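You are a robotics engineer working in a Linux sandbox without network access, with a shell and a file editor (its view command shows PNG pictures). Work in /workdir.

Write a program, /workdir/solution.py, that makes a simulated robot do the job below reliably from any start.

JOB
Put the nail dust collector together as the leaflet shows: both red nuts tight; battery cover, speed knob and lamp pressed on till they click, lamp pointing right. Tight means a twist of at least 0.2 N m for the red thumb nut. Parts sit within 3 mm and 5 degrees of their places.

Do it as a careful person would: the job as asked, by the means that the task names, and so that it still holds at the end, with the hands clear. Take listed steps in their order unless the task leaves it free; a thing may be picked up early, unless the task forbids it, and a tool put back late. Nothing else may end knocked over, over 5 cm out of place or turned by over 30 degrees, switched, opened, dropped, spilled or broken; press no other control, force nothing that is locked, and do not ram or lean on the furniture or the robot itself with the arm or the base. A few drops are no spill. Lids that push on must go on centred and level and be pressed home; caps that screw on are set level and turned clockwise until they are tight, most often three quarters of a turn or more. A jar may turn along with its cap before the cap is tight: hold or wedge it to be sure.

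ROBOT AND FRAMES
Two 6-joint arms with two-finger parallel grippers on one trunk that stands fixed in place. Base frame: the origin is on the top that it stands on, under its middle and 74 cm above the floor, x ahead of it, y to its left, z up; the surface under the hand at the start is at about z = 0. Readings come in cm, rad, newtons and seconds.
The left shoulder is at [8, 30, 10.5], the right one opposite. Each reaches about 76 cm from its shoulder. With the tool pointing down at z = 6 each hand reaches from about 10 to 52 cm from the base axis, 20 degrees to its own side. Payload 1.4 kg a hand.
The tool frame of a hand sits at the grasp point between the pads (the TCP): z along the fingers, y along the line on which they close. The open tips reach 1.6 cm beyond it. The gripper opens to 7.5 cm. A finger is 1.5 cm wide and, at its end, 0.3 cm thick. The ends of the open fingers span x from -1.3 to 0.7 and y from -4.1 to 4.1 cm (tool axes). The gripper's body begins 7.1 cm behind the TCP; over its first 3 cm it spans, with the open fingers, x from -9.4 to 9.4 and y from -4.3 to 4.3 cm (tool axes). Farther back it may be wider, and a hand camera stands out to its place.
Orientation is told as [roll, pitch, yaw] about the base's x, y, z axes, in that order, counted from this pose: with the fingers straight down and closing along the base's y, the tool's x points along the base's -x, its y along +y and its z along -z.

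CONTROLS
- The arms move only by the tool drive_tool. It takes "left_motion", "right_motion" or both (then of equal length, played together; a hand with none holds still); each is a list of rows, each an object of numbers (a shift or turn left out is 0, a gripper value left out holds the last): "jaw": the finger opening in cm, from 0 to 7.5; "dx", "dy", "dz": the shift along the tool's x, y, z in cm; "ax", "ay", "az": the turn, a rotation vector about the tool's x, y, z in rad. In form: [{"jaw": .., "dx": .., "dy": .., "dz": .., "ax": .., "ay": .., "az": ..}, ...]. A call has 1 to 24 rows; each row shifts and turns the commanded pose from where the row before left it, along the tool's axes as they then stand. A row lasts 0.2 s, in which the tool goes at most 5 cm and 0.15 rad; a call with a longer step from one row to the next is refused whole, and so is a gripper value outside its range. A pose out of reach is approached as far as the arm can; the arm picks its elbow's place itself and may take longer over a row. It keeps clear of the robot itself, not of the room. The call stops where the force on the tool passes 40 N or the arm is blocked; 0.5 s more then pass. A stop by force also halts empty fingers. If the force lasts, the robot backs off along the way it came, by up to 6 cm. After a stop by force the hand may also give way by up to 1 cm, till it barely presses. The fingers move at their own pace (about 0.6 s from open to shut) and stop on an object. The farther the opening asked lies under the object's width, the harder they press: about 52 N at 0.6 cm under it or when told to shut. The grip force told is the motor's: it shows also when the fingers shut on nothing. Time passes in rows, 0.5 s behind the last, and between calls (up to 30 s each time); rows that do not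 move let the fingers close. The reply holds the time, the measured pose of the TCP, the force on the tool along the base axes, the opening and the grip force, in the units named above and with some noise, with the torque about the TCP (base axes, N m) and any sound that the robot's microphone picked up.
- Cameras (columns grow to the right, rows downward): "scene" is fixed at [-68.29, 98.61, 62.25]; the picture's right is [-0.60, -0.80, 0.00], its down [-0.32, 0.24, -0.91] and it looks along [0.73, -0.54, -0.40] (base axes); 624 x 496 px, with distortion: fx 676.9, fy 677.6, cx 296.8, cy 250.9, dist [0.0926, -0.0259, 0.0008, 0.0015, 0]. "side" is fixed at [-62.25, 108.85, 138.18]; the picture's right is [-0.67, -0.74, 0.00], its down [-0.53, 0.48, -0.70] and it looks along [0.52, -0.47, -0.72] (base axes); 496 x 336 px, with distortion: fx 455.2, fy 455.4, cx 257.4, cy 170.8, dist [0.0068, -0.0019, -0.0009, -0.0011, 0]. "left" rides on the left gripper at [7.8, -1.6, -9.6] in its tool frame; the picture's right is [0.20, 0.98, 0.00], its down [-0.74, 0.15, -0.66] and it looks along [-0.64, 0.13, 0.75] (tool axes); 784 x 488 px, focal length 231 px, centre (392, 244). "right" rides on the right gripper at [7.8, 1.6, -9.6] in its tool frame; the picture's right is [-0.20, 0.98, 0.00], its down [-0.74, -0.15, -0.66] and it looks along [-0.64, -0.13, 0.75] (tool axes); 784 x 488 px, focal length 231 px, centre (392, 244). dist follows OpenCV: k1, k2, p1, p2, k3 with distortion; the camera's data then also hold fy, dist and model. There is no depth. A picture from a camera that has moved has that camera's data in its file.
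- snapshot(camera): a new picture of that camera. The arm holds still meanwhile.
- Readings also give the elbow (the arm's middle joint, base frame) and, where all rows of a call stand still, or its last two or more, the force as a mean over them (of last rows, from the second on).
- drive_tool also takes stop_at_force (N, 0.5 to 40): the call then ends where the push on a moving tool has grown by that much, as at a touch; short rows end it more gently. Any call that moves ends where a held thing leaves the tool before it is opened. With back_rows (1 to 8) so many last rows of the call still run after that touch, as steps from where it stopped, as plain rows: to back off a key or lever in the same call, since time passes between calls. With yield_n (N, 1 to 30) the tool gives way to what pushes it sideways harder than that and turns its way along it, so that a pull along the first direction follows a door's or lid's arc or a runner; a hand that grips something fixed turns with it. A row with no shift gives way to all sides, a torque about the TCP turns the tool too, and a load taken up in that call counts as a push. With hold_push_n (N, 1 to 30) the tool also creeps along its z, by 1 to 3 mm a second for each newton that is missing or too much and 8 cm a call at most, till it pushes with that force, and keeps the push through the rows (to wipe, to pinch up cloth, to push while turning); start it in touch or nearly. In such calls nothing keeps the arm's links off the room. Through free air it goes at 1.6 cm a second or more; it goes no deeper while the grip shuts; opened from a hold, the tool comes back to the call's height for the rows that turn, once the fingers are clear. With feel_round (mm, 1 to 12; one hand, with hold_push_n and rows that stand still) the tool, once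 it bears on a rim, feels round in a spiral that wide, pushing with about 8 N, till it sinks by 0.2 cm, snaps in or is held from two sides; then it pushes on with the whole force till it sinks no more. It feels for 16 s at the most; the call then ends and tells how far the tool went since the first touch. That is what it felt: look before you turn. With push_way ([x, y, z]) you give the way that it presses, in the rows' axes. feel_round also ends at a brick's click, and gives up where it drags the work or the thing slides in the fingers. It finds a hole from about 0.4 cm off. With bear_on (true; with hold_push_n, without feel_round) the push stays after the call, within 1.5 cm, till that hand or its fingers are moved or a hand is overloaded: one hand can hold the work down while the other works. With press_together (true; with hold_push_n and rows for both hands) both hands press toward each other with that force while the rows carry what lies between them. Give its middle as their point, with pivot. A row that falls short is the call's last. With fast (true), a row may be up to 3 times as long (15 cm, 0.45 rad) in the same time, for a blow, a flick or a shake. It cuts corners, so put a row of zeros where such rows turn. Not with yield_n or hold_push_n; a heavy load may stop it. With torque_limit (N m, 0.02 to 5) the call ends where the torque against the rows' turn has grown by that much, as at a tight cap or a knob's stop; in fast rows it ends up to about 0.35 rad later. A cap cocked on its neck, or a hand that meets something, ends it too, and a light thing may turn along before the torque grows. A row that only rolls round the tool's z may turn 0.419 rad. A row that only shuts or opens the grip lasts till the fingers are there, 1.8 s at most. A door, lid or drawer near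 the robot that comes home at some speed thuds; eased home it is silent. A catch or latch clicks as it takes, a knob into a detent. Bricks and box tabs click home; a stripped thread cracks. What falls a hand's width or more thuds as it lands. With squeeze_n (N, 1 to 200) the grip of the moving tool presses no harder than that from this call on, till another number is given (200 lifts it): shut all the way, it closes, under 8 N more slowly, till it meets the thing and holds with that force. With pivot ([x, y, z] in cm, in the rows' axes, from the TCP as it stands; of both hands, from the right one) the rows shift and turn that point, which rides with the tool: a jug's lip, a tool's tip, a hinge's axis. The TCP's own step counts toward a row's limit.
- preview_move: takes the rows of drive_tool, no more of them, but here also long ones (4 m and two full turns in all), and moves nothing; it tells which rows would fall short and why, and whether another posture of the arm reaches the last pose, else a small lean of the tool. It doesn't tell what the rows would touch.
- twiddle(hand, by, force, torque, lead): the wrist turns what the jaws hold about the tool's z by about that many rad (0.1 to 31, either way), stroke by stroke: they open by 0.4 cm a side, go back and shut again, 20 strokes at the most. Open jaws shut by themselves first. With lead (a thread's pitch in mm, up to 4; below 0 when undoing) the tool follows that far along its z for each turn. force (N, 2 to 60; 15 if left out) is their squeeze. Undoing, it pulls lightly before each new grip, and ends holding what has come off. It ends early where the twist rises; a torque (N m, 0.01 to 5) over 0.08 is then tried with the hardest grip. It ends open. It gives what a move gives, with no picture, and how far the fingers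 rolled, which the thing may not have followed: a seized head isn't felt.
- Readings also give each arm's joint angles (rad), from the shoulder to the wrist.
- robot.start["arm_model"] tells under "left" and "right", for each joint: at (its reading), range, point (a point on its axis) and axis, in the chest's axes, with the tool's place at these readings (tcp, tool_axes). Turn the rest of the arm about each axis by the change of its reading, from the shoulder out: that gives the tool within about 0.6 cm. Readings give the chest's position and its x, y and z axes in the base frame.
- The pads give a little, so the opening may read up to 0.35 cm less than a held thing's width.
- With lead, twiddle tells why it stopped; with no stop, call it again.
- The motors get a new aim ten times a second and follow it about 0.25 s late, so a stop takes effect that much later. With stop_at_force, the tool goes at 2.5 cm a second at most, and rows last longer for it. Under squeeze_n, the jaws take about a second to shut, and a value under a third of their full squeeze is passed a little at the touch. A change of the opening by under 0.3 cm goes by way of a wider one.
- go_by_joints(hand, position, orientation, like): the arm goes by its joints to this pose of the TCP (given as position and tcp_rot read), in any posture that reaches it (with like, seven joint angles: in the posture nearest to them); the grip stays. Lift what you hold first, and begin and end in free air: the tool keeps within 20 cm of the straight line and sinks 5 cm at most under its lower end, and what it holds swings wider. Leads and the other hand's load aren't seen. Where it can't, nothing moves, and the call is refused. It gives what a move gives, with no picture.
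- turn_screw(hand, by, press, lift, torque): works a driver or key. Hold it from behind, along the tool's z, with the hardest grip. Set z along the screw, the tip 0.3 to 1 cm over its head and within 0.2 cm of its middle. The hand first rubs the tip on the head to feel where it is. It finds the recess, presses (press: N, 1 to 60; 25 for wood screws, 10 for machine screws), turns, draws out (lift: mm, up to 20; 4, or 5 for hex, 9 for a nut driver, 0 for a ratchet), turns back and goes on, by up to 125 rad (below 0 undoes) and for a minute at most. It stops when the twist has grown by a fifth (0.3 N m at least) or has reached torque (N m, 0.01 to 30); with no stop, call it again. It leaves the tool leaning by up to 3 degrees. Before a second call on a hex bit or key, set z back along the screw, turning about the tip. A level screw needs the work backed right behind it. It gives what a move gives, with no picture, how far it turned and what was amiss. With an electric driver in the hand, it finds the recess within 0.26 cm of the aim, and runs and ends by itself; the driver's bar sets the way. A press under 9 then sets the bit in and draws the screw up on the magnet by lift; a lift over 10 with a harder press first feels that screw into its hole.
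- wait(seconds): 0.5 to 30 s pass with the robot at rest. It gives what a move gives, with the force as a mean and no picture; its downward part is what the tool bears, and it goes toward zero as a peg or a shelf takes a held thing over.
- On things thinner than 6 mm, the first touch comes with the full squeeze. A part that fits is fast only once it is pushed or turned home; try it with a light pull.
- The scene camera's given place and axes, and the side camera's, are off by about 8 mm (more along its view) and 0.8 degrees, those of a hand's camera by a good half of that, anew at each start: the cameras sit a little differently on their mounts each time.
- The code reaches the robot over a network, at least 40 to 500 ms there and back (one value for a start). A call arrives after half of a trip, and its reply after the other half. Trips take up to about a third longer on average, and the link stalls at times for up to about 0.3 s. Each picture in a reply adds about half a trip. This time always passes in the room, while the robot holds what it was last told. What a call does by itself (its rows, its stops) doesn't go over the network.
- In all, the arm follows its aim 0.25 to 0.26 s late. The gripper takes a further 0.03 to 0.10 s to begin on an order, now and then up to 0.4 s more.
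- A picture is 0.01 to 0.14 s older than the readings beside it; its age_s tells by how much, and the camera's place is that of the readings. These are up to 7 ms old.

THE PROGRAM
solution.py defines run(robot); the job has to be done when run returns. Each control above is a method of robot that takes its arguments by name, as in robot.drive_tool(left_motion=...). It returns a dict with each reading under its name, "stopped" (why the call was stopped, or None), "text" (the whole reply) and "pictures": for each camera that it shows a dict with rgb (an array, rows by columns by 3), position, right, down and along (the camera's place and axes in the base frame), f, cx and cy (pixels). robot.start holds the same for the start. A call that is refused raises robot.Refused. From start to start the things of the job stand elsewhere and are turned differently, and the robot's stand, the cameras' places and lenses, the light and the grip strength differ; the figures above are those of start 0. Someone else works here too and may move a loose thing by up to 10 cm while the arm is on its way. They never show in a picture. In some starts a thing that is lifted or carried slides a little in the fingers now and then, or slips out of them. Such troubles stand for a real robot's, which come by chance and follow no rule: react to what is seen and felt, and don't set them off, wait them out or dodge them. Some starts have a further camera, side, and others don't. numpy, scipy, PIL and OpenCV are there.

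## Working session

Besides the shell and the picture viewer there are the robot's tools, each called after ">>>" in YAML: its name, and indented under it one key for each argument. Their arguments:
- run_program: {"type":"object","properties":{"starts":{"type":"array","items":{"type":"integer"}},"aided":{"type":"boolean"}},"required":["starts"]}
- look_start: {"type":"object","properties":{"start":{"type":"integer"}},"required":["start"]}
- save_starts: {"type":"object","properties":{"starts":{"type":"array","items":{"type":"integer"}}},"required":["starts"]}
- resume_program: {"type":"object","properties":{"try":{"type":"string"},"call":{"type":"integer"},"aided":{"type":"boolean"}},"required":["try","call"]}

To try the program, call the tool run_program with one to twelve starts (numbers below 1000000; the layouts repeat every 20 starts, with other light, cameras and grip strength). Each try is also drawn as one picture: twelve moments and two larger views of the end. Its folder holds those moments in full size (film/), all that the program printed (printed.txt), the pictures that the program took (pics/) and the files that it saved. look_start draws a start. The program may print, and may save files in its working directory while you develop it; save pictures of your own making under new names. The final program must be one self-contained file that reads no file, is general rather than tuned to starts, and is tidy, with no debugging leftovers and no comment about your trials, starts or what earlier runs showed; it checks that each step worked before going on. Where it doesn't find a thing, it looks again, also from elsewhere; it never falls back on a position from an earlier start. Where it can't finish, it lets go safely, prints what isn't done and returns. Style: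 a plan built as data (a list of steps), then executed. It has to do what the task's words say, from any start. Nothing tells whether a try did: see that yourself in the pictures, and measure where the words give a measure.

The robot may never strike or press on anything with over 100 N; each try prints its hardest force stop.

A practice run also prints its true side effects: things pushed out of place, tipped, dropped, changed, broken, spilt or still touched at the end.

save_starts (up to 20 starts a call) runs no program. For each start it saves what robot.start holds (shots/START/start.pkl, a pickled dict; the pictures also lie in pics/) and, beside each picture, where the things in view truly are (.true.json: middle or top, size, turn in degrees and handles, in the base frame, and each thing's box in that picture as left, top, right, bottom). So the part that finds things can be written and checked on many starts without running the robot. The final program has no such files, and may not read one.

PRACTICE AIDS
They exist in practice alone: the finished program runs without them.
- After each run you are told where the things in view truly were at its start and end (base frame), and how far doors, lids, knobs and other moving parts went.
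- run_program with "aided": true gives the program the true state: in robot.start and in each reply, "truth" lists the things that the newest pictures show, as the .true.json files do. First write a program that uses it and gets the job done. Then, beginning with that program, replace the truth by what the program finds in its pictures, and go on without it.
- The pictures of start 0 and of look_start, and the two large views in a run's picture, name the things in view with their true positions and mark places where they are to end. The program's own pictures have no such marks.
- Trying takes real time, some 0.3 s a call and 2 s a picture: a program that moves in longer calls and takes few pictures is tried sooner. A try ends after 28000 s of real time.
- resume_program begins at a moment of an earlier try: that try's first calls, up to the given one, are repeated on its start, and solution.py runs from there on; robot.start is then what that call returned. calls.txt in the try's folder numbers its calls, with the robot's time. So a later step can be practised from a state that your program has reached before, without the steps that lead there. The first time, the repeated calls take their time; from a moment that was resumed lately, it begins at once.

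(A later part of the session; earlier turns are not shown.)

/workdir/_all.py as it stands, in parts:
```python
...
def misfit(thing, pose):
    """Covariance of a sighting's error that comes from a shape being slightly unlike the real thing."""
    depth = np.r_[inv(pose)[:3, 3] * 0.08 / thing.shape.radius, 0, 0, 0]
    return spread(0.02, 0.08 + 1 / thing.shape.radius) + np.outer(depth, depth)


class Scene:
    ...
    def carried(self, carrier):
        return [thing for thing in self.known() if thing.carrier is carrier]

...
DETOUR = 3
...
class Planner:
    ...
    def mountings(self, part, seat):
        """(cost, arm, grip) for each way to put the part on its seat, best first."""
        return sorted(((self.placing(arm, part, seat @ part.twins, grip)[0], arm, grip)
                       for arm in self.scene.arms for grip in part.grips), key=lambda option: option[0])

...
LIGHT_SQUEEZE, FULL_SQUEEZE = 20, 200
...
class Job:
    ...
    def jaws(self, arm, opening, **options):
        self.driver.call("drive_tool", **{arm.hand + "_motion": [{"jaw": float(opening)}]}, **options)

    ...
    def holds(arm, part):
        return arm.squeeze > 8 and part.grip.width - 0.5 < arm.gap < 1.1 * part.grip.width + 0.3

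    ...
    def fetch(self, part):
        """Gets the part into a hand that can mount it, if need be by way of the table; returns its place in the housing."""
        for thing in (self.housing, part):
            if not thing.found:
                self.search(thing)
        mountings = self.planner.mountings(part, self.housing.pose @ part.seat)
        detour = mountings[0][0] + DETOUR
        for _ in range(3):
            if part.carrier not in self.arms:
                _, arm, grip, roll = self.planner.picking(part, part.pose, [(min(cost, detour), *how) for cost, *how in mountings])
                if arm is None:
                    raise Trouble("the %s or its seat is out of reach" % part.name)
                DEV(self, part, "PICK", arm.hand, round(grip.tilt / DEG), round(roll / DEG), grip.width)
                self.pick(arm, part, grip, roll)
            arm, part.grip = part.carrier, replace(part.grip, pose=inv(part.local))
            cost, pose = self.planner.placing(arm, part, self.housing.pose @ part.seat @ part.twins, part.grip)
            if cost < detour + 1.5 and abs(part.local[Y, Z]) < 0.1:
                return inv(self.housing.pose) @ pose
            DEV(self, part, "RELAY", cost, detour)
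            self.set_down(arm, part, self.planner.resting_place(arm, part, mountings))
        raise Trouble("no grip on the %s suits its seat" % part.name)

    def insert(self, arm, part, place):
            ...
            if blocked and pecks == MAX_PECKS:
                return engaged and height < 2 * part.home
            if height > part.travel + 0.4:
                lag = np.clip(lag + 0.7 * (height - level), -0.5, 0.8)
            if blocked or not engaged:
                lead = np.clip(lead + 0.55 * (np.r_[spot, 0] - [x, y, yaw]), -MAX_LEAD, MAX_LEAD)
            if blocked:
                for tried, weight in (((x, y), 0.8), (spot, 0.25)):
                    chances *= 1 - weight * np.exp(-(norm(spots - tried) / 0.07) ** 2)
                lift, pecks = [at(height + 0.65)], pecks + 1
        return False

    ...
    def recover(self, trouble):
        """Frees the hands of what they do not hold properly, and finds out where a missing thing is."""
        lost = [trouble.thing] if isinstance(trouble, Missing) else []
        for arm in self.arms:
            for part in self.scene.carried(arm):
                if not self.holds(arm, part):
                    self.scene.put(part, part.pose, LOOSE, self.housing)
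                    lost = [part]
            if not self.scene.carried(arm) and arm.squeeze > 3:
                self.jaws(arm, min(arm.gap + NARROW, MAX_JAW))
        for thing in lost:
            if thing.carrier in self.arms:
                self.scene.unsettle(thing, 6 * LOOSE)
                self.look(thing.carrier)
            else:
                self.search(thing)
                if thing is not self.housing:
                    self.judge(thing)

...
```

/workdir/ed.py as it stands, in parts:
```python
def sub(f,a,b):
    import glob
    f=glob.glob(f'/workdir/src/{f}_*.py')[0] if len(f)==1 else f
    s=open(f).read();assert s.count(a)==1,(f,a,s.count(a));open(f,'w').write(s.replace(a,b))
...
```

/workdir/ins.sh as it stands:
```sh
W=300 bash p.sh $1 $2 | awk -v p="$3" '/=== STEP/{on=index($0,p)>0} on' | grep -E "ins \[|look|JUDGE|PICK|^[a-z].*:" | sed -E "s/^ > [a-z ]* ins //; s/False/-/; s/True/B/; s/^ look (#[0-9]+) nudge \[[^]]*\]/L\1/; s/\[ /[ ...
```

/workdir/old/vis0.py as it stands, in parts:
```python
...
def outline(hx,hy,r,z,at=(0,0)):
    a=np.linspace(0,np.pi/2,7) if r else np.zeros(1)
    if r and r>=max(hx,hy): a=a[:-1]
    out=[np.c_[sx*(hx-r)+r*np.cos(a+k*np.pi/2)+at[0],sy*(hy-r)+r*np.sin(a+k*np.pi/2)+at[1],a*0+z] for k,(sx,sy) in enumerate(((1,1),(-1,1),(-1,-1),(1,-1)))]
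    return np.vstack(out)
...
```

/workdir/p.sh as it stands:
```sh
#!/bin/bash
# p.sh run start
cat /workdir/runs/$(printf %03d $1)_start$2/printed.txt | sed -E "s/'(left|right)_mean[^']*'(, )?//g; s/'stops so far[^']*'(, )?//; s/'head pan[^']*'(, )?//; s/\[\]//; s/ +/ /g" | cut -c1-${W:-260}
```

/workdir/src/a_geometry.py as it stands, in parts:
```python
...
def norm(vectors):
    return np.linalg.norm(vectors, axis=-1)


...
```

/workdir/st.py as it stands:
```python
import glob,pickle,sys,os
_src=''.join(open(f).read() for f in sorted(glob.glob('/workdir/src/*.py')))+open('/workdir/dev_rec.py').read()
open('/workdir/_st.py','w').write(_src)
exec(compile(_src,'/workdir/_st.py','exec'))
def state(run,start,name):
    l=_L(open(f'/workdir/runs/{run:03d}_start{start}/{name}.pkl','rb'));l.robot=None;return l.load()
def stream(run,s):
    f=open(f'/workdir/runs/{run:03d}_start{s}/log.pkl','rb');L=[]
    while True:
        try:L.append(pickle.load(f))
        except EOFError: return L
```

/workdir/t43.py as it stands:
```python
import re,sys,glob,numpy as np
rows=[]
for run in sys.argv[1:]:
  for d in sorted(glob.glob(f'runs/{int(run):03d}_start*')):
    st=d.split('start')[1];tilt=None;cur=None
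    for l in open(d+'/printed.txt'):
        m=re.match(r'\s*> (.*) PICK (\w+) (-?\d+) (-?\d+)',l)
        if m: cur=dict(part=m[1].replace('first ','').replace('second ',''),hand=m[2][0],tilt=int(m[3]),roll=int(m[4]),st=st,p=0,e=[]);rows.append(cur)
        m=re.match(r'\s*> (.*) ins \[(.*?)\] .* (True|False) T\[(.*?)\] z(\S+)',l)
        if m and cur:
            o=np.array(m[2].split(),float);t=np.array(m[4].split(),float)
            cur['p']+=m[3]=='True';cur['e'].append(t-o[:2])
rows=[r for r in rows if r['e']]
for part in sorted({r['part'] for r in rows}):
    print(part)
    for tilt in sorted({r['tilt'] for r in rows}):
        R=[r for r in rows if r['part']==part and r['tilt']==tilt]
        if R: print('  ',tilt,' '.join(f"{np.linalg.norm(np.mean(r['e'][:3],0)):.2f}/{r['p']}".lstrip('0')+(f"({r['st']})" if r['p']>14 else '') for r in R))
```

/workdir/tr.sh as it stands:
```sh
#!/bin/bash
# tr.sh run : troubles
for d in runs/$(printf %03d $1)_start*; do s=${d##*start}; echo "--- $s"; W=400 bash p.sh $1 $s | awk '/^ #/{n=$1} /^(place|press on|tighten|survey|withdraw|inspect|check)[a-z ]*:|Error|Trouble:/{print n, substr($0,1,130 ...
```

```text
                                                                                                                                                                                                                                                                                                                                                                                                                                                                                                                                                                                                                                                                                                                                                                                                                                                                                                                                                                                                                                                                                                                                                                                                                                                                         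                                                                                                                                                                                                                                                                                                                                                                                                                                                                                                                                                                                                                                                                                                                                                                                                                                                                                                                                                                                                                                                                                                                                                                                                                                                                                                                
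ALL OK []

start 90: the program ran to its end; ended at 1094 s after 636 calls; force stops 0; side effects: none; picture: runs/033_start90/film.png
truly, at the start (base frame, cm): dust collector housing middle [26.4, -17.9, 4.8], turned -76.0 degrees; fan unit middle [22.1, -44.1, 2.0], turned 178.0 degrees; pleated filter middle [31.1, 12.6, 1.3], turned -168.0 degrees; metal grille middle [57.5, 13.1, 0.9], turned 165.0 degrees; battery pack middle [21.6, -67.6, 1.2], turned 177.0 degrees; dust brush middle [52.3, -65.6, 3.4], turned -10.0 degrees; wrist rest middle [57.0, -55.0, 1.7], turned -17.0 degrees; red thumb nut middle [31.4, -55.0, 0.8], turned 51.0 degrees; red thumb nut middle [47.9, -25.7, 0.8], turned -137.0 degrees; battery cover middle [39.5, -59.5, 0.9], turned -62.0 degrees; speed knob middle [7.4, -47.6, 0.9], turned -156.0 degrees; clip-on lamp middle [24.4, -58.2, 4.9], turned 88.0 degrees
truly, at the end (base frame, cm): dust collector housing middle [26.4, -18.0, 4.8], turned -76.0 degrees; fan unit middle [23.9, -18.6, 2.9], turned -76.0 degrees; pleated filter middle [24.0, -18.7, 6.5], turned -76.0 degrees; metal grille middle [24.0, -18.6, 8.8], turned 104.0 degrees; battery pack middle [20.6, -5.1, 8.7], turned -77.0 degrees; dust brush middle [34.6, -30.2, 10.9], turned 78.0 degrees; wrist rest middle [33.4, -16.3, 10.2], turned 104.0 degrees; red thumb nut middle [25.4, -24.4, 4.1], turned 77.0 degrees; red thumb nut middle [22.6, -12.8, 4.1], turned 157.0 degrees; battery cover middle [20.7, -5.2, 9.4], turned -77.0 degrees; speed knob middle [24.3, -32.7, 9.5], turned -83.0 degrees; clip-on lamp middle [29.0, -4.9, 13.5], turned -76.0 degrees; folded purple t-shirt middle [26.6, 72.3, 0.9], turned -91.0 degrees
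                                                                                                                                                                                                                                                                                                                                                                                                                                                                                                                                                                                                                                                                                                                                                                                                                                                                                                                                                                                                                                                                                                                                                                                                                                                                                                                                                                                                                                                                                                                                                                                                                                                                                                                                                                                                                                                                                                                                                                                                                                                                                                                                                                                                                                                                                                                                                                                                                                                                                                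                                                                                         
ALL OK []

start 93: the program ran to its end; ended at 1075 s after 676 calls; force stops 0; side effects: none; picture: runs/033_start93/film.png
truly, at the start (base frame, cm): dust collector housing middle [31.0, -20.6, 4.8], turned -90.0 degrees; fan unit middle [13.0, -49.0, 2.0], turned 95.0 degrees; pleated filter middle [20.7, 11.5, 1.3], turned 4.0 degrees; metal grille middle [43.9, 13.1, 0.9], turned -86.0 degrees; battery pack middle [8.4, -63.6, 1.2], turned 29.0 degrees; dust brush middle [47.7, -15.4, 3.4], turned 55.0 degrees; wrist rest middle [55.6, -49.1, 1.7], turned 17.0 degrees; red thumb nut middle [28.8, -61.9, 0.8], turned -180.0 degrees; red thumb nut middle [16.4, -31.8, 0.8], turned -141.0 degrees; battery cover middle [36.2, -47.6, 0.9], turned -154.0 degrees; speed knob middle [21.8, -44.1, 0.9], turned -17.0 degrees; clip-on lamp middle [53.6, -60.2, 4.9], turned 74.0 degrees; sealed red polish bottle middle [-17.4, -72.3, 3.6], turned -180.0 degrees; sealed teal polish bottle middle [-17.4, -79.3, 3.6], turned -169.0 degrees; sealed white polish bottle middle [-17.4, -86.3, 2.9], turned -158.0 degrees; sealed pink polish bottle middle [-23.6, -72.3, 3.6], turned 158.0 degrees
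truly, at the end (base frame, cm): dust collector housing middle [31.0, -20.5, 4.8], turned -90.0 degrees; fan unit middle [28.4, -20.5, 2.9], turned 90.0 degrees; pleated filter middle [28.5, -20.6, 6.5], turned 90.0 degrees; metal grille middle [28.5, -20.6, 8.8], turned -90.0 degrees; battery pack middle [28.6, -6.7, 8.7], turned 90.0 degrees; dust brush middle [35.9, -34.3, 10.9], turned 10.0 degrees; wrist rest middle [38.1, -20.6, 10.2], turned 90.0 degrees; red thumb nut middle [28.4, -26.5, 4.1], turned -135.0 degrees; red thumb nut middle [28.5, -14.5, 4.1], turned -167.0 degrees; battery cover middle [28.5, -6.7, 9.4], turned -90.0 degrees; speed knob middle [25.4, -34.3, 9.5], turned 13.0 degrees; clip-on lamp middle [36.6, -8.4, 13.5], turned -89.0 degrees; folded purple t-shirt middle [26.6, 72.3, 0.9], turned -91.0 degrees
                                                                                                                                                                                                                                                                                                                                                                                                                                                                                                                                                                                                                                                                                                                                                                                                                                                                                                                                                                                                                                                                                                                                                                                                                                                                                                                                                                                                                                                                                                                                                                                                              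                                                                                                                                                                                                                                                                                                                                                                                                                                                                                                                                                                                                                                                                                                                                                                                                                                                                                                                                                                           
ALL OK []

start 97: the program ran to its end; ended at 1263 s after 645 calls; force stops 0; side effects: none; picture: runs/033_start97/film.png
truly, at the start (base frame, cm): dust collector housing middle [35.4, 20.4, 4.8], turned 80.0 degrees; fan unit middle [13.1, -7.0, 2.0], turned 90.0 degrees; pleated filter middle [9.0, 53.2, 1.3], turned -54.0 degrees; metal grille middle [43.8, 56.7, 0.9], turned -81.0 degrees; battery pack middle [28.3, -28.0, 1.2], turned 151.0 degrees; dust brush middle [59.7, -4.4, 3.4], turned 57.0 degrees; wrist rest middle [49.3, -11.5, 1.7], turned -90.0 degrees; red thumb nut middle [11.3, -19.4, 0.8], turned 66.0 degrees; red thumb nut middle [19.7, 22.6, 0.8], turned -176.0 degrees; battery cover middle [39.3, -19.5, 0.9], turned -15.0 degrees; speed knob middle [33.7, -5.9, 0.9], turned 171.0 degrees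; clip-on lamp middle [53.9, -28.3, 4.9], turned -82.0 degrees; dust collector leaflet middle [61.5, 21.8, 13.3], turned -90.0 degrees
truly, at the end (base frame, cm): dust collector housing middle [35.3, 20.2, 4.8], turned 80.0 degrees; fan unit middle [37.7, 19.7, 2.9], turned 80.0 degrees; pleated filter middle [37.7, 19.8, 6.5], turned 79.0 degrees; metal grille middle [37.8, 19.7, 8.8], turned -100.0 degrees; battery pack middle [35.4, 6.3, 8.7], turned -100.0 degrees; dust brush middle [32.8, 34.7, 10.9], turned -178.0 degrees; wrist rest middle [28.2, 21.5, 10.2], turned -100.0 degrees; red thumb nut middle [36.7, 13.9, 4.1], turned 82.0 degrees; red thumb nut middle [38.8, 25.7, 4.1], turned -98.0 degrees; battery cover middle [35.3, 6.2, 9.4], turned 80.0 degrees; speed knob middle [43.2, 32.8, 9.5], turned -138.0 degrees; clip-on lamp middle [27.6, 9.3, 13.5], turned 79.0 degrees; sealed white polish bottle middle [-17.4, -46.3, 2.9], turned -158.0 degrees; sealed teal polish bottle middle [-17.4, -39.3, 3.6], turned -169.0 degrees
                                                                                                                                                                                                                                                                                                                                                                                                                                                                                                                                                                                                                                                                                                                                                                                                                                                                                                                                                                                                                                                                                                                                                                                                                                                                                                                                                                                           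                                                                                                                                                                                                                                                                                                                                                                                                                                                                                                                                                                                                                                                                                                                                                                                                                                                                                                                                                                                                                                                                                                                                                                                              
ALL OK []

start 99: the program ran to its end; ended at 1265 s after 798 calls; force stops 0; side effects: none; picture: runs/033_start99/film.png
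truly, at the start (base frame, cm): dust collector housing middle [27.3, -14.8, 4.8], turned 179.0 degrees; fan unit middle [19.7, -48.4, 2.0], turned 102.0 degrees; pleated filter middle [21.6, 12.3, 1.3], turned 122.0 degrees; metal grille middle [49.9, 17.9, 0.9], turned -179.0 degrees; battery pack middle [21.9, -66.0, 1.2], turned -5.0 degrees; dust brush middle [31.3, -48.4, 3.4], turned -52.0 degrees; wrist rest middle [39.9, -72.8, 1.7], turned 13.0 degrees; red thumb nut middle [59.6, -54.3, 0.8], turned -133.0 degrees; red thumb nut middle [37.9, -35.2, 0.8], turned 161.0 degrees; battery cover middle [34.3, -58.2, 0.9], turned -88.0 degrees; speed knob middle [46.7, -45.4, 0.9], turned 105.0 degrees; clip-on lamp middle [50.5, -53.9, 4.9], turned 129.0 degrees; sealed red polish bottle middle [-17.4, -72.3, 3.6], turned -180.0 degrees; sealed teal polish bottle middle [-17.4, -79.3, 3.6], turned -169.0 degrees
truly, at the end (base frame, cm): dust collector housing middle [27.3, -14.8, 4.8], turned 179.0 degrees; fan unit middle [27.2, -12.3, 2.9], turned 179.0 degrees; pleated filter middle [27.2, -12.3, 6.5], turned -1.0 degrees; metal grille middle [27.3, -12.3, 8.8], turned 179.0 degrees; battery pack middle [41.1, -12.5, 8.7], turned 179.0 degrees; dust brush middle [13.3, -19.6, 10.9], turned 37.0 degrees; wrist rest middle [27.2, -22.0, 10.2], turned -1.0 degrees; red thumb nut middle [21.3, -12.2, 4.1], turned -96.0 degrees; red thumb nut middle [33.3, -12.4, 4.1], turned -144.0 degrees; battery cover middle [41.1, -12.5, 9.4], turned -1.0 degrees; speed knob middle [13.6, -9.1, 9.5], turned 119.0 degrees; clip-on lamp middle [39.3, -20.6, 13.5], turned 179.0 degrees; folded purple t-shirt middle [26.6, 72.3, 0.9], turned -91.0 degrees
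                                                                                                                                                                                                                                                                                                                                                                                                                                                                                                                                                                                                                                                                                                                                                                                                                                                                                                                                                                                                                                                                                                                                                                                                                                                                                                                                                                                                                                                                                                                                                                                                                                                                                                                                                                                                                                                                                                                                                                                                                                                                                                                                                                                                                                                                                                                                                                                                                                                                                                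                                                                                         
ALL OK []
```

```bash
cd /workdir && bash tr.sh 33 | cut -c1-140 | grep -v "^$"; python t43.py 33 | paste -sd' ' | sed -E 's/ +/ /g; s/ ([a-z]{3,}( cover| knob| rest)? )/\n\1/g' ; cat > t50.py <<'E'
exec(open('st.py').read())
for d in sorted(glob.glob(f'runs/{int(sys.argv[1]):03d}_start*')):
    S=stream(int(sys.argv[1]),d.split('start')[1]);last={}
    for name,k,o in S[1:]:
        if not isinstance(o,str):
            for t in o.get('truth') or []: last[t['name'].split()[-1]]=t
    print(d[-7:],{k:t['tilt'] for k,t in last.items() if t['tilt']},{k:v for t in last.values() for k,v in t.items() if k not in('name','centre','yaw','tilt','foot_top_z','size','box')})
E
python t50.py 33
```

```text
--- 56
--- 65
#489 place battery: stopped in row 9 (left hand): the held thing left the tool; the commanded pose is now the measured one
--- 72
--- 78
#415 place filter: the filter is not where it should be
--- 80
#98 place first nut: the first nut is not where it should be
--- 82
#406 place filter: the filter is not where it should be
#609 place wrist rest: the wrist rest does not go in
--- 84
#686 place wrist rest: the wrist rest is not where it should be
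--- 87
#543 press on speed knob: the speed knob is not where it should be
#582 press on speed knob: the speed knob is nowhere to be seen
#584 heard: thud']
--- 90
--- 93
--- 97
--- 99
#310 place second nut: the second nut is not where it should be
#604 press on battery cover: the battery cover is not where it should be
battery 0 .21/1 .15/1 .22/1 .21/1 .23/1 .16/1 7 .18/2 14 .15/1 .12/2 16 .15/1 28 .22/2 .21/1
battery cover 0 .22/1 .19/2 .23/1 .27/1 .16/1 7 .22/1 14 .22/1 .09/1 16 .26/1 .12/1 21 .13/1 28 .17/1
brush 0 .08/1 7 .23/1 14 .06/1 .07/1 .15/2 .11/1 21 .17/2 .10/2 .02/2 .59/30(99) 28 .22/1 .18/1
fan 0 .10/4 .07/1 .11/6 .14/6 .10/1 .08/1 .05/1 .03/3 .07/3 .10/1 .11/1 .07/5
filter 0 .05/1 .08/1 .07/1 .04/1 .16/1 .08/1 .09/1 .13/1 .09/1 7 .15/1 .11/1 14 .03/2
grille 0 .05/1 .11/1 .09/1 7 .09/6 .02/1 14 .03/3 21 .10/2 .07/2 .07/3 .11/3 28 .11/2 34 .10/3
lamp 0 .19/2 .12/1 8 .16/1 .14/1 .22/1 .29/3 21 .33/5 .14/1 .23/1 24 .11/3 28 .18/2 32 .20/1
nut 0 .12/1 .04/1 .21/2 .12/1 .09/3 .01/1 .08/1 .03/1 .16/1 .04/1 .09/3 .01/1 .10/1 .11/1 .12/1 .13/2 .12/1 .08/1 .11/1 .06/1 7 .07/2 8 .08/1 .07/1 .11/1
speed knob 0 .19/2 .10/1 .12/1 .23/6 .16/1 .30/1 .28/1 7 .17/3 .23/6 .15/1 8 .12/1 14 .16/2
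wrist rest 0 .18/2 .16/31(82) .13/1 .19/1 7 .05/1 .08/2 8 .05/2 .11/1 14 .10/1 21 .18/1 28 .16/3 .12/1 39 .26/2
start56 {} {}
start65 {} {}
start72 {} {}
start78 {} {}
start80 {} {}
start82 {} {}
start84 {} {}
start87 {} {}
start90 {} {}
start93 {} {}
start97 {} {}
start99 {} {}
```

```bash
cd /workdir && W=300 bash p.sh 33 87 | awk '/=== STEP 10/{f=1} /#600 /{f=0} f' | grep -E "knob|#54[0-6] |#58[2-5] " | sed -E "s/\[ /[/g; s/0\././g; s/nudge \[[^]]*\]//" | cut -c1-200 | head -30; echo; bash ins.sh 33 82 "place wrist rest" | cut -c1-130 | awk 'NR<22 || NR%4==0' | head -34; echo;  bash ins.sh 33 99 "place brush" | cut -c1-130 | awk 'NR<20 || NR%6==0' | head -30
```

```text
=== STEP 10 press on speed knob cpu 109
 > speed knob PICK left 0 0 2.6 T[14.34 12.13] z-8.59 yaw18 tilt0
 look #536  housing .82/.60/846| brush .65/.73/304| rest .85/.78/539| knob .81/.89/206
 look #538  housing .87/.56/776| grille .79/.45/144| cover .89/.15/68[.00 .06 .01 -.02 .02 -.12]| brush .60/.41/176| rest .82/.90/701| knob .74/.79/190
 look #540  housing .76/.55/724| grille .78/.51/128| cover .92/.08/110| brush .58/.50/153| rest .80/.93/605| knob .68/.66/199
 #541 t1001.1 l [39.03 -3.38 2.27] F [-3.2, 2.6, -.4] [-.03, -.04, -.04] g 4.44 .0 
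 #542 t1002.8 l [39.07 -3.41 2.24] F [-4.4, 4.2, .0] [-.04, .01, .0] g 2.41 55.9 {'squeeze_n': 200} 
 #543 t1004.4 l [39.28 -3.50 4.10] F [5.9, -4.5, 1.3] [.01, .03, .0] g 2.52 .1 
press on speed knob: the speed knob is not where it should be
 #544 t101.2 l [34.42 6.05 2.19] F [4.5, -4.6, 4.6] [.01, .05, .05] g 2.41 56.3 
 look #545  housing .98/.97/813| brush .47/.92/164| rest .57/.63/189| knob .04/.02/96| lamp .87/.95/231
 #546 t1015.3 l [18.64 5.17 24.35] F [3.1, .5, 3.0] [-.02, .07, .06] g 2.41 55.1 
 look #548  housing .56/.79/965| grille .76/.28/217| cover .84/.02/156| brush .67/.77/92| rest .90/.90/293| knob .08/.02/76| lamp .87/.81/301
 look #550  housing .86/.81/1366| grille .82/.46/282| cover .86/.14/210[.02 -.07 .01 .01 -.08 .06]| brush .68/.75/168| rest .90/.84/502| knob .05/.02/124
 look #552  housing .87/.98/402| grille .72/.83/109| brush .79/.97/64| rest .96/.79/238| knob .06/.02/104| lamp .85/.86/268
 > speed knob FOUND [.00 .02] False T[-4.01 -8.82] z13.61 yaw50 tilt25
 #582 t1095.4 r [15.34 1.35 25.92] F [-2.2, -4.0, -4.6] [.06, -.07, .02] g 4.48 .0 
 look #583  housing .91/.86/817| grille .88/.70/305| cover .90/.16/179| brush .62/.77/88
 > speed knob FOUND [.01 .00] False T[-39.71 -8.72] z13.21 yaw50 tilt25
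press on speed knob: the speed knob is nowhere to be seen
 #584 t1102.4 l [18.68 49.77 24.00] F [.4, -.9, -.6] [.03, .0, -.01] g 3.33 .0 ['heard: thud']
 #585 t1111.9 r [19.00 -49.93 24.23] F [-.2, .6, -.6] [-.03, -.03, -.04] g 4.48 .1 

 > wrist rest PICK right 0 -11 4.74 T[42.23 -38.86] z-8.54 y-97 t0
L#545 rest .90/.77/697
L#547 rest .89/.74/818
L#549 rest .79/.49/723
L#553 rest .76/.51/718[-.02 -.04 -.10 -3.43 -.10 .07]
L#556 housing .90/.90/581 rest .79/.92/721[-.04 -.05 -.08 -1.09 -.36 -.04]
L#558 housing .97/.86/664 rest .75/.89/721[-.01 .01 -.03 -.21 -.03 .02]
[.30 .17 2.08 .07] [.04 -.00] [.00 .00 .00] .1 - T[.15 .25] z1.56 y0 t9
[.21 .16 1.75 .06] [.04 -.00] [-.14 -.09 -.04] .31 - T[.06 .22] z1.26 y0 t10
[.15 .06 1.23 .05] [.04 -.00] [-.23 -.18 -.07] .34 - T[-.01 .09] z.76 y0 t10
[.10 .05 .98 .06] [.04 -.00] [-.29 -.21 -.10] .24 - T[-.01 .09] z.46 y0 t10
L#564 housing .97/.87/746 rest .75/.88/722[.01 -.02 .05 -.46 -.28 -.03]
[.09 .08 1.03 .06] [.04 -.00] [-.32 -.24 -.13] .24 B T[-.01 .09] z.46 y0 t9
[-.03 -.06 1.07 .04] [.04 -.04] [-.35 -.28 -.16] .24 B T[-.17 -.06] z.46 y0 t10
[-.02 -.00 1.06 .03] [.12 -.04] [-.31 -.27 -.18] .24 B T[-.20 .03] z.46 y0 t10
[.02 .06 1.08 .14] [.08 -.08] [-.23 -.29 -.20] .24 B T[-.10 .06] z.46 y1 t9
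L#569 housing .96/.86/888 rest .70/.89/720[.02 -.03 -.05 -1.20 -.06 .05]
[.12 .02 1.02 -.07] [.16 -.00] [-.19 -.37 -.28] .24 B T[.02 -.00] z.46 y0 t10
[.10 -.18 1.01 .01] [.04 -.12] [-.17 -.38 -.24] .24 B T[-.05 -.13] z.46 y0 t10
[.16 .03 1.03 -.25] [-.08 .08] [-.21 -.35 -.25] .24 B T[.09 .12] z.46 y0 t11
[.03 .12 1.01 -.26] [-.00 .16] [-.34 -.32 -.11] .24 B T[-.13 .16] z.36 y0 t11
[.04 -.02 1.00 .21] [.16 -.08] [-.40 -.32 .18] .24 B T[-.08 -.03] z.46 y1 t11
[.04 -.02 1.07 -.11] [.20 -.08] [-.30 -.37 -.30] .24 B T[-.08 -.03] z.46 y1 t11
[-.08 .33 1.13 .28] [.20 .12] [-.33 -.30 -.02] .53 B T[-.19 .35] z.26 y1 t11
[.13 -.05 1.18 -.07] [.12 -.08] [-.19 -.45 -.17] .8 B T[.05 -.10] z.46 y0 t10
[.00 .14 1.16 .17] [-.04 .20] [-.34 -.45 .14] .8 B T[-.13 .16] z.36 y1 t10
L#596 housing .98/.87/446 rest .75/.89/727[.03 -.02 -.01 -.01 .12 .08]
[-.04 -.20 1.17 -.18] [.04 -.24] [-.32 -.44 -.02] .8 B T[-.24 -.19] z.46 y0 t10
[.12 -.03 1.12 .10] [.28 -.12] [-.40 -.43 .03] .8 B T[.02 -.00] z.46 y1 t10
 > wrist rest PICK right 0 0 4.74 T[8.70 -28.72] z-8.54 y17 t0
L#621 housing .88/.89/412 rest .88/.88/666[-.03 .01 -.01 .22 -.10 -.01]
[.07 .04 1.01 .27] [-.04 -.00] [-.07 -.10 -.13] .08 - T[.09 .12] z1.06 y-179 t0
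L#632 housing .99/.55/396 rest .71/.71/635[-.01 -.04 .03 -.18 -.19 .04]

 > brush PICK right 21 0 3.58 T[-18.24 28.59] z-7.52 y129 t0
L#730 brush .74/.95/206
L#732 brush .64/.95/274
L#734 brush .79/.93/303
L#738 brush .84/.90/260[-.02 -.07 .01 .17 .31 -.01]
L#740 housing .89/.58/905[.03 .07 .00 .00 -.00 .18] brush .75/.13/252[.15 -.04 -.21 -.56 -.00 .15]
L#742 housing .88/.77/719 brush .78/.13/256[.09 -.02 -.01 .12 .13 .13]
[.04 -.07 1.83 .41] [-.03 -.03] [.00 .00 .00] .1 - T[.46 .31] z1.98 y-142 t0
[.02 -.03 1.39 -.02] [-.03 -.03] [-.04 .03 -.23] .13 - T[.46 .41] z1.58 y-142 t0
[-.00 -.05 .97 .11] [-.03 -.03] [-.06 .03 -.21] .13 - T[.36 .41] z1.18 y-142 t0
[-.00 -.07 .79 .18] [-.03 -.03] [-.07 .04 -.28] .13 - T[.36 .41] z.98 y-142 t0
L#748 housing .83/.76/625 brush .84/.14/231[.01 -.03 .08 -.21 -.27 -.01]
[-.06 -.04 .81 .21] [-.03 -.03] [-.09 .06 -.38] .13 B T[.36 .41] z.98 y-142 t1
[-.03 .00 .80 -.39] [.05 -.03] [-.07 .07 -.49] .13 B T[.46 .41] z.98 y-142 t1
[.00 -.12 .81 -.11] [.01 -.11] [-.02 .05 -.28] .13 B T[.46 .31] z.98 y-142 t1
[.07 .02 .80 -.17] [.05 .05] [-.02 .06 -.22] .13 B T[.56 .51] z.98 y-142 t1
L#753 housing .84/.78/632 brush .82/.19/226[-.03 -.01 -.01 .04 -.02 -.06]
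[-.11 .15 .80 .26] [-.11 .05] [-.03 .08 -.12] .13 B T[.36 .61] z.98 y-142 t1
[-.16 -.05 .79 .11] [-.15 -.07] [-.03 .03 -.27] .13 B T[.36 .41] z.98 y-142 t1
[-.12 .04 .78 -.11] [-.15 .05] [-.08 .03 -.41] .13 B T[.36 .51] z.98 y-143 t0
[.06 .17 .77 .16] [.05 .17] [-.08 .04 -.18] .13 B T[.56 .61] z.98 y-142 t0
[.26 -.04 .73 -.06] [.21 -.03] [-.12 .03 -.41] .13 B T[.76 .41] z.98 y-142 t0
L#778 housing .83/.72/678 brush .82/.12/231[-.01 -.02 .02 -.02 -.01 -.04]
[.20 .14 .77 -.31] [.21 .09] [-.15 .13 -.47] .13 B T[.76 .51] z.98 y-143 t0
 > brush JUDGE [-.04 -.07 -.04 .76 -.33 .00] -.02 B T[.26 .10] z-.02 y-142 t0
```

```bash
cd /workdir && cat > e6.py <<'E'
from ed import *
sub('k','''            for part in self.scene.carried(arm):
                if not self.holds(arm, part):
''','''            for part in self.scene.carried(arm):
                self.jaws(arm, 0, squeeze_n=FULL_SQUEEZE)
                if not self.holds(arm, part):
''')
sub('k','''        detour = mountings[0][0] + DETOUR
''','''        detour, roll = mountings[0][0] + DETOUR, 0
''')
sub('k','abs(part.local[Y, Z]) < 0.1:','abs(part.local[Y, Z]) < 0.1 and abs(roll) < 0.15:')
sub('k','/ 0.07) ** 2)','/ (0.07 + 0.003 * pecks)) ** 2)')
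sub('f','* 0.08 / thing.shape.radius,','* 0.07 / norm(thing.shape.outline[:, :2]).max(),')
E
python e6.py; cat src/a_geometry.py src/b_kinematics.py src/g_finder.py; sed -n 1,112p src/d_arm.py; cat build.py
```

```text
"""Puts the nail dust collector together with two arms and their hand cameras.

The hand cameras survey the table, which also calibrates the arms. Each part is then
fetched, lined up with its place by eye, seated by feel and checked in a new picture.
Lengths are in cm and angles in rad; a pose is a 4 x 4 matrix, a twist is (shift, turn).
"""
import itertools
import re
from contextlib import suppress
from copy import copy
from dataclasses import dataclass, replace

import cv2
import numpy as np
from scipy.linalg import block_diag
from scipy.sparse import csr_matrix
from scipy.sparse.csgraph import dijkstra
from scipy.spatial import ConvexHull, KDTree
from scipy.spatial.transform import Rotation

DEG = np.pi / 180
X, Y, Z = 0, 1, 2


class Trouble(Exception):
    """Something did not work as intended."""


# ---------------------------------------------------------------- geometry

def shift(x=0.0, y=0.0, z=0.0):
    offset = np.stack(np.broadcast_arrays(x, y, z), -1)
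    pose = np.tile(np.eye(4), offset.shape[:-1] + (1, 1))
    pose[..., :3, 3] = offset
    return pose


def turn(axis, angle):
    pose = np.tile(np.eye(4), np.shape(angle) + (1, 1))
    a, b = (axis + 1) % 3, (axis + 2) % 3
    pose[..., a, a] = pose[..., b, b] = np.cos(angle)
    pose[..., b, a] = np.sin(angle)
    pose[..., a, b] = -np.sin(angle)
    return pose


def inv(pose):
    return np.linalg.inv(pose)


def apply(pose, points):
    return np.asarray(points) @ np.swapaxes(pose[..., :3, :3], -1, -2) + pose[..., None, :3, 3]


def carry(pose, balls):
    """Moves balls, given as rows of (x, y, z, radius)."""
    centres = apply(pose, balls[:, :3])
    return np.concatenate([centres, np.broadcast_to(balls[:, 3:], centres.shape[:-1] + (1,))], -1)


def from_twist(twist):
    twist = np.asarray(twist, float)
    pose = shift(*twist.T[:3])
    pose[..., :3, :3] = Rotation.from_rotvec(twist[..., 3:]).as_matrix()
    return pose


def to_twist(pose):
    return np.concatenate([pose[..., :3, 3], Rotation.from_matrix(pose[..., :3, :3]).as_rotvec()], -1)


def adjoint(pose):
    """Carries a twist from the pose's own axes into those of its parent."""
    axes = pose[:3, :3]
    return np.block([[axes, np.cross(pose[:3, 3], axes.T).T], [np.zeros((3, 3)), axes]])


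def norm(vectors):
    return np.linalg.norm(vectors, axis=-1)


def unit(vectors):
    return vectors / (norm(vectors)[..., None] + 1e-12)


def wrap(angle, period=2 * np.pi):
    return (angle + period / 2) % period - period / 2


def spread(shifts, degrees):
    """Covariance of a twist with these standard deviations."""
    return np.diag(np.r_[np.ones(3) * shifts, np.ones(3) * degrees * DEG] ** 2)


def lattice(*axes):
    return np.stack(np.meshgrid(*axes, indexing="ij"), -1).reshape(-1, len(axes))


# ---------------------------------------------------------------- kinematics

SIDES = {"left": 1, "right": -1}
LINKS = shift(*np.array([[0, 0, 0], [2, 0, 0], [0, 0, 26.4], [-6, 0, 24.5], [0, 0, 7.4], [0, 0, 0],
                         [4.4, 0, 16.63]]).T)
AXES = (Z, Y, Y, Y, X, Z)
LOWEST = np.array([-2.58, -1.535, 0.47, -1.535, -1.535, -2.059])
HIGHEST = np.array([2.58, 2.059, 3.054, 1.535, 1.535, 2.059])
STIFFNESS = np.array([80, 80, 80, 10, 10, 10])
DOWN = turn(Y, np.pi)


def chain(foot, joints, links=LINKS):
    """The poses of the six joints and of the tool."""
    poses = [foot]
    for link, axis, angle in zip(links, AXES, np.moveaxis(joints, -1, 0)):
        poses.append(poses[-1] @ link @ turn(axis, angle))
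    return poses[1:] + [poses[-1] @ links[6]]


def posture(swing, reach, height, lean, roll, spin):
    """Joint angles for a wrist at this reach and height from the foot; NaN if too far."""
    upper, fore = LINKS[2, Z, 3], norm(LINKS[3, :3, 3])
    x = reach - LINKS[1, X, 3] - LINKS[4, Z, 3] * np.sin(lean)
    z = height + LINKS[4, Z, 3] * np.cos(lean)
    cosine = (x * x + z * z - upper ** 2 - fore ** 2) / (2 * upper * fore)
    bend = np.arccos(np.where(abs(cosine) < 1, cosine, np.nan))
    shoulder = np.arctan2(x, z) - np.arctan2(fore * np.sin(bend), upper + fore * cosine)
    elbow = bend - np.arctan2(LINKS[3, X, 3], LINKS[3, Z, 3])
    return np.stack(np.broadcast_arrays(swing, shoulder, elbow, np.pi - lean - shoulder - elbow, roll, spin), -1)


def solve(foot, tool):
    """Joint angles at which the motors read this tool pose."""
    wrist = inv(foot) @ tool @ inv(LINKS[6])
    x, y, z = np.moveaxis(wrist[..., :3, 3], -1, 0)
    swing = np.arctan2(y, x)
    m = turn(Z, -swing) @ wrist
    return posture(swing, np.hypot(x, y), z, np.arctan2(m[..., X, Z], -m[..., Z, Z]),
                   np.arcsin(np.clip(-m[..., Y, Z], -1, 1)), np.arctan2(m[..., Y, X], m[..., Y, Y]))


def stretch(joints):
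    """How near the arm is to straight, where a small shift of the tool turns the joints far."""
    return np.maximum(0.8 - joints[..., 2], 0)


def withdrawn(joints, up, back, top_pitch):
    """This posture with the wrist raised and drawn in; the hand leans outwards where it has to."""
    x, y, z = np.moveaxis(chain(np.eye(4), joints)[4][..., :3, 3], -1, 0)
    swing, shoulder, elbow, pitch, roll, spin = np.moveaxis(joints, -1, 0)
    moved = posture(swing, np.hypot(x, y) - back, z + up, np.pi - shoulder - elbow - pitch, roll, spin)
    moved[..., 3] = np.minimum(moved[..., 3], np.maximum(pitch, top_pitch(moved)))
    return moved


def windup(joints, lever, force):
    """How far each joint's aim must lead for the tool to push down with this force at a point of its own."""
    *poses, tool = chain(np.eye(4), joints)
    point = apply(tool, [lever])[0]
    return [np.cross(point - pose[:3, 3], [0, 0, -force / 100]) @ pose[:3, axis] for pose, axis in zip(poses, AXES)] / STIFFNESS


# ---------------------------------------------------------------- finding things

WALL = 72
TABLE = ((1, -85), (WALL + 2, 75))


class Chart:
    """Pictures laid over one another on level planes, where a thing's outline and colour can be sought."""

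    CELL = 0.4

    def __init__(self, views, bodies, area=TABLE):
        self.views = [(view, inv(view.camera)) for view in views]
        self.bodies, self.layers, self.shares = bodies, {}, {}
        self.grid = np.stack(np.meshgrid(*[np.arange(*ends, self.CELL) for ends in zip(*area)], [0], indexing="ij"),
                             -1)[:, :, 0].astype(np.float32)

    def share(self, z):
        """How much each picture counts at each cell, by how well it shows it."""
        level = 3 * (z // 3) + 2.9
        if level not in self.shares:
            coarse = cv2.resize(self.grid, None, fx=0.25, fy=0.25) + [0, 0, level]
            weights = []
            for view, into in self.views:
                points = apply(into, coarse.reshape(-1, 3))
                sharpness = max(inv(into)[Z, 3] - level, 0) / np.maximum(norm(points), 25) ** 3
                weights.append((sharpness * ~view.hides(points, self.bodies)).reshape(coarse.shape[:2]))
            self.shares[level] = np.float32(weights / (np.sum(weights, 0) + 4e-5))
        return self.shares[level]

    def layer(self, z, colour=None):
        """Edge directions at this height, or the likeness to a colour."""
        if (z, colour) not in self.layers:
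            total = np.zeros(self.grid.shape[:2] + (1 if colour else 2,), np.float32)
            for (view, into), share in zip(self.views, self.share(z)):
                pixels = view.project(cv2.transform(self.grid, (into @ shift(z=z))[:3]))
                found = (likeness(colour, sample(view.rgb, pixels), view.table_tone)[..., None] if colour
                         else edge_field(sample(view.tones(), pixels), 0.8, 0.04))
                total += found * cv2.resize(share, total.shape[1::-1])[..., None]
            self.layers[z, colour] = total
        return self.layers[z, colour]

    def stamp(self, images, points, weights):
        """Weighted mean of the images, each read at its point's offset from every cell."""
        total = np.zeros(self.grid.shape[:2], np.float32)
        for image, cells, weight in zip(images, np.round(points[:, :2] / self.CELL).astype(int), weights / sum(weights)):
            source, target = (tuple(slice(max(s * c, 0), max(n + min(s * c, 0), 0)) for c, n in zip(cells, total.shape))
                              for s in (1, -1))
            total[target] += np.float32(weight) * image[source]
        return total

    def candidates(self, shape, stance, period):
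        """Yields (score, pose) for a shape that rests in this stance, best first."""
        random = np.random.default_rng(0)
        index = shape.facing(apply(inv(stance), [[0, 0, 1000]])[0])
        index = index[abs(shape.tangents[index] @ stance[Z, :3]) < 0.5]
        index = random.choice(index, 100, p=shape.weights[index] / shape.weights[index].sum())
        heights = [np.round(apply(stance, points)[:, Z] * 2) / 2 for points in (shape.points[index], shape.spots)]
        bearings = np.arange(12) * np.pi / 6
        edges = {z: np.maximum(np.tensordot(np.float32([np.cos(bearings), np.sin(bearings)]), self.layer(z), (0, 2)), 0)
                 for z in set(heights[0])}
        tints = [self.layer(z, shape.colour)[..., 0] for z in heights[1]]
        best, best_yaw = np.zeros((2,) + self.grid.shape[:2])
        for yaw in np.arange(0, period + 1e-6, 0.7 / norm(apply(stance, shape.points)[:, :2]).max()):
            pose = turn(Z, yaw) @ stance
            dx, dy, _ = pose[:3, :3] @ shape.tangents[index].T
            ways = np.round(np.arctan2(-dy, dx) * 12 / np.pi).astype(int) % 12
            score = self.stamp([edges[z][way] for z, way in zip(heights[0], ways)], apply(pose, shape.points[index]),
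                               np.ones(len(index)))
            score *= self.stamp(tints, apply(pose, shape.spots), np.ones(len(tints)))
            best_yaw[score > best] = yaw
            best = np.maximum(best, score)
        while best.max() > 0.03:
            cell = np.unravel_index(best.argmax(), best.shape)
            yield best[cell], shift(*self.grid[cell]) @ turn(Z, best_yaw[cell]) @ stance
            best[norm(self.grid - self.grid[cell]) < 2] = 0


# ---------------------------------------------------------------- the arms

TIP = 1.6
MAX_JAW = 7.5
STICKING = 0.35 * DEG
FINGER_TIP = [[0.46, 0, 1.6], [0.46, 0.26, 1.6], [-0.8, 0, 1.6], [-0.8, 0.26, 1.6]]
FINGER_WAIST = [[0.48, 0, -1.13], [0.48, 0.74, -1.13], [-2.8, 0, -1.13], [-2.8, 0.4, -1.13]]
FINGER_ROOT = [[0.5, 0, -4.8], [0.5, 2.3, -4.8], [-5.6, 0, -4.8], [-5.6, 1.8, -4.8]]
FINGER = (Shape().solid(FINGER_TIP + FINGER_WAIST).solid(FINGER_WAIST + FINGER_ROOT)
          .solid(box(3.7, 1.25, -6.9, -4.8, at=(-3.15, 1.25))))
PALM = Shape().solid(box(3.9, 4.9, -10, -6.3, at=(-3.3, 0)))
# Balls (x, y, z, radius) that cover the links, by their place in the chain.
LINK_BALLS = {
    0: [(0, 0, -7, 4.2), (2, 0, 0, 4.8)],
    1: [(0, 0, z, 4.0) for z in (6, 11, 16, 21)] + [(0, 0, 26.4, 5.5)],
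    2: [(-4, 0, 3, 4.8)] + [(-6, 0, z, 3.8) for z in (8, 12, 16, 20)] + [(-6, 0, 24.5, 4.4)],
    3: [(0, 0, 7.4, 4.2), (-6, 0, 7.4, 4.4)],
    5: [(0, 0, 4.5, 3.4)],
    6: [(-3, y, -6, 4.8) for y in (-3.5, 3.5)] + [(-1, y, -1, 2.6) for y in (-3.8, 3.8)] + [(8, 0, -10.3, 3), (4, 0, -10.5, 1.5)],
}
FEET = np.array([(6.7, 30 * side + y, 4.7, 3.8) for side in SIDES.values() for y in np.linspace(-7.7, 7.7, 9)])
MAST = Shape().solid(lathe((5.5, 0), (5, 6))).solid([ring(3.5, 3.5, 3.5, 6), ring(3.5, 3.5, 3.5, 60, (-15, 0))])
# Errors of such an arm, typical and their deviation: the joints' zeros, their sag per N m and
# their play (degrees); then the twists of the foot, of five links and of the tool (cm, degrees).
ERROR_UNITS = np.ravel([[DEG] * 6] * 3 + [[1, 1, 1, DEG, DEG, DEG]] * 7)
TYPICAL_ERRORS = ERROR_UNITS * np.ravel(
    [[0, 0.4, -0.1, 0, 0, 0], [0, 0.01, 0.05, 0.43, 0.96, 0], [-0.11, -0.03, -0.01, -0.01, -0.02, 0],
     [0.25, 0, -0.4, 0, -0.9, 0]] + [[0] * 6] * 5 + [[0.07, 0, -0.2, 0, 0, 0]])
ERROR_DEVIATIONS = ERROR_UNITS * np.ravel(
    [[0.4, 0.5, 0.6, 2.3, 1.6, 3], [0, 0.03, 0.03, 0.06, 0.08, 0], [0.03] * 6, [1, 0.45, 0.25, 0.25, 0.3, 0]]
    + [[0.12, 0.04, 0.12, 0.1, 0.1, 0.1]] * 5 + [[0.1, 0.05, 0.1, 0.17, 0.15, 0.4]])


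def finger_outline(side, gap):
    """The edges of both fingers as a hand's own camera sees them."""
    blade = [(0.48, 2.28, -4.81), (0.48, 0.74, -1.13), (0.46, 0.26, 1.6), (0.43, 0, 1.6), (-0.79, 0, 1.57),
             (-4.09, 0, -2.83)]
    strokes = [(-side, [(-1.01, 2.48, -6.11), (0.53, 2.5, -6.09)] + blade), (-side, [(0.53, 2.5, -6.09), (0.51, 0, -6.22)]),
               (side, [(0.3, 2.47, -6.18)] + blade), (side, [(0.56, -3.5, -6.32), (0.57, -1.4, -6.32)])]
    shape = Shape(0.22)
    for sign, stroke in strokes:
        for start, end in itertools.pairwise((np.array(stroke) + [0, gap / 2, 0]) * [1, sign, 1]):
            shape.line(start, end)
    return shape


def hand_solids(gap):
    """(shape, pose in the tool's axes) of the palm and the fingers."""
    return [(PALM, np.eye(4))] + [(FINGER, np.diag([1, side, 1, 1]) @ shift(y=gap / 2)) for side in (1, -1)]


def hand_probes(side, gap):
    """Balls (x, y, z, radius) in the tool's axes that stand for a hand when room is checked."""
    levels = np.array([FINGER_TIP, FINGER_WAIST, FINGER_ROOT])
    finger = np.vstack([*np.linspace(levels[0], levels[1], 4)[:-1], *np.linspace(levels[1], levels[2], 4)]) + [0, gap / 2, 0]
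    palm = lattice(np.linspace(-7.2, 0.6, 5), np.linspace(-1, 1, 9) * max(4.9, gap / 2 + 2.5), [-6.3])
    points = np.vstack([finger, finger * [1, -1, 1], palm])
    return np.vstack([np.c_[points, np.zeros(len(points))], (8.4, -1.7 * side, -10.3, 2.1), (4, 0, -10.5, 1.5)])


def weight_torques(joints):
    """Torque of the arm's own weight on each joint, in N m."""
    poses = chain(np.eye(4), joints)
    at, along = [pose[..., :3, 3] for pose in poses], poses[6][..., :3, Z]
    masses = ((1, 1.4, (at[1] + at[2]) / 2), (2, 1.0, (at[2] + at[3]) / 2), (3, 0.47, (at[3] + at[4]) / 2),
              (4, 0.4, at[4] + 3 * along), (5, 0.6, at[4] + 8 * along))
    return np.stack([sum((np.cross(centre - at[j], [0, 0, -0.098 * kg]) * poses[j][..., :3, axis]).sum(-1)
                         for link, kg, centre in masses if link >= j) for j, axis in enumerate(AXES)], -1)


def camera_pose(picture):
    pose = shift(*picture["position"])
    pose[:3, :3] = Rotation.from_matrix(np.transpose([picture[key] for key in ("right", "down", "along")])).as_matrix()
    return pose


class Arm:
    """Readings, commanded posture and calibration of one arm."""

    def __init__(self, hand, start):
        self.hand = hand
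        self.foot = shift(6, 30 * SIDES[hand], 10.5)
        self.parked = posture(SIDES[hand] * 1.0, 21, 30.5, 0.41, 0, 0)
        self.errors = TYPICAL_ERRORS
        self.play = np.zeros(6)
        self.joints = self.aim = self.passed = solve(self.foot, self.read_pose(start))
        self.told_mount = self.mount = inv(self.read_pose(start)) @ camera_pose(start["pictures"][hand])
        self.nudge, self.nudged_at = np.zeros(6), self.joints
        self.blocked = np.zeros((0, 6))
        self.note(start)

    def read_pose(self, reply):
        roll, pitch, yaw = reply[self.hand + "_tcp_rot"]
        return shift(*reply[self.hand + "_position"]) @ turn(Z, yaw) @ turn(Y, pitch) @ turn(X, roll) @ DOWN

    def note(self, reply):
        self.joints = solve(self.foot, self.read_pose(reply))
        self.gap = reply[self.hand + "_finger_gap"]
        self.squeeze = reply[self.hand + "_gripper_force"]
        self.torque = np.array(reply[self.hand + "_ft_torque"])
        self.pass_through(self.joints)

    def pass_through(self, joints):
        """Keeps track of the side of its play on which each joint lies."""
        self.play = np.clip(self.play + (joints - self.passed) / (0.13 * DEG), -1, 1)
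        self.passed = joints

    @property
    def limits(self):
        """The range of the readings within which the joints truly stay off their stops."""
        return LOWEST - np.minimum(self.errors[:6], 0), HIGHEST - np.maximum(self.errors[:6], 0)

import glob,re,sys
src='\n\n\n'.join(open(f).read().strip('\n') for f in sorted(glob.glob('/workdir/src/*.py')))+'\n'
src=''.join(l for l in src.splitlines(True) if not re.match(r'\s*(DEV\(|self\.last = )',l))
open(sys.argv[1],'w').write(src);compile(src,'s','exec')
```

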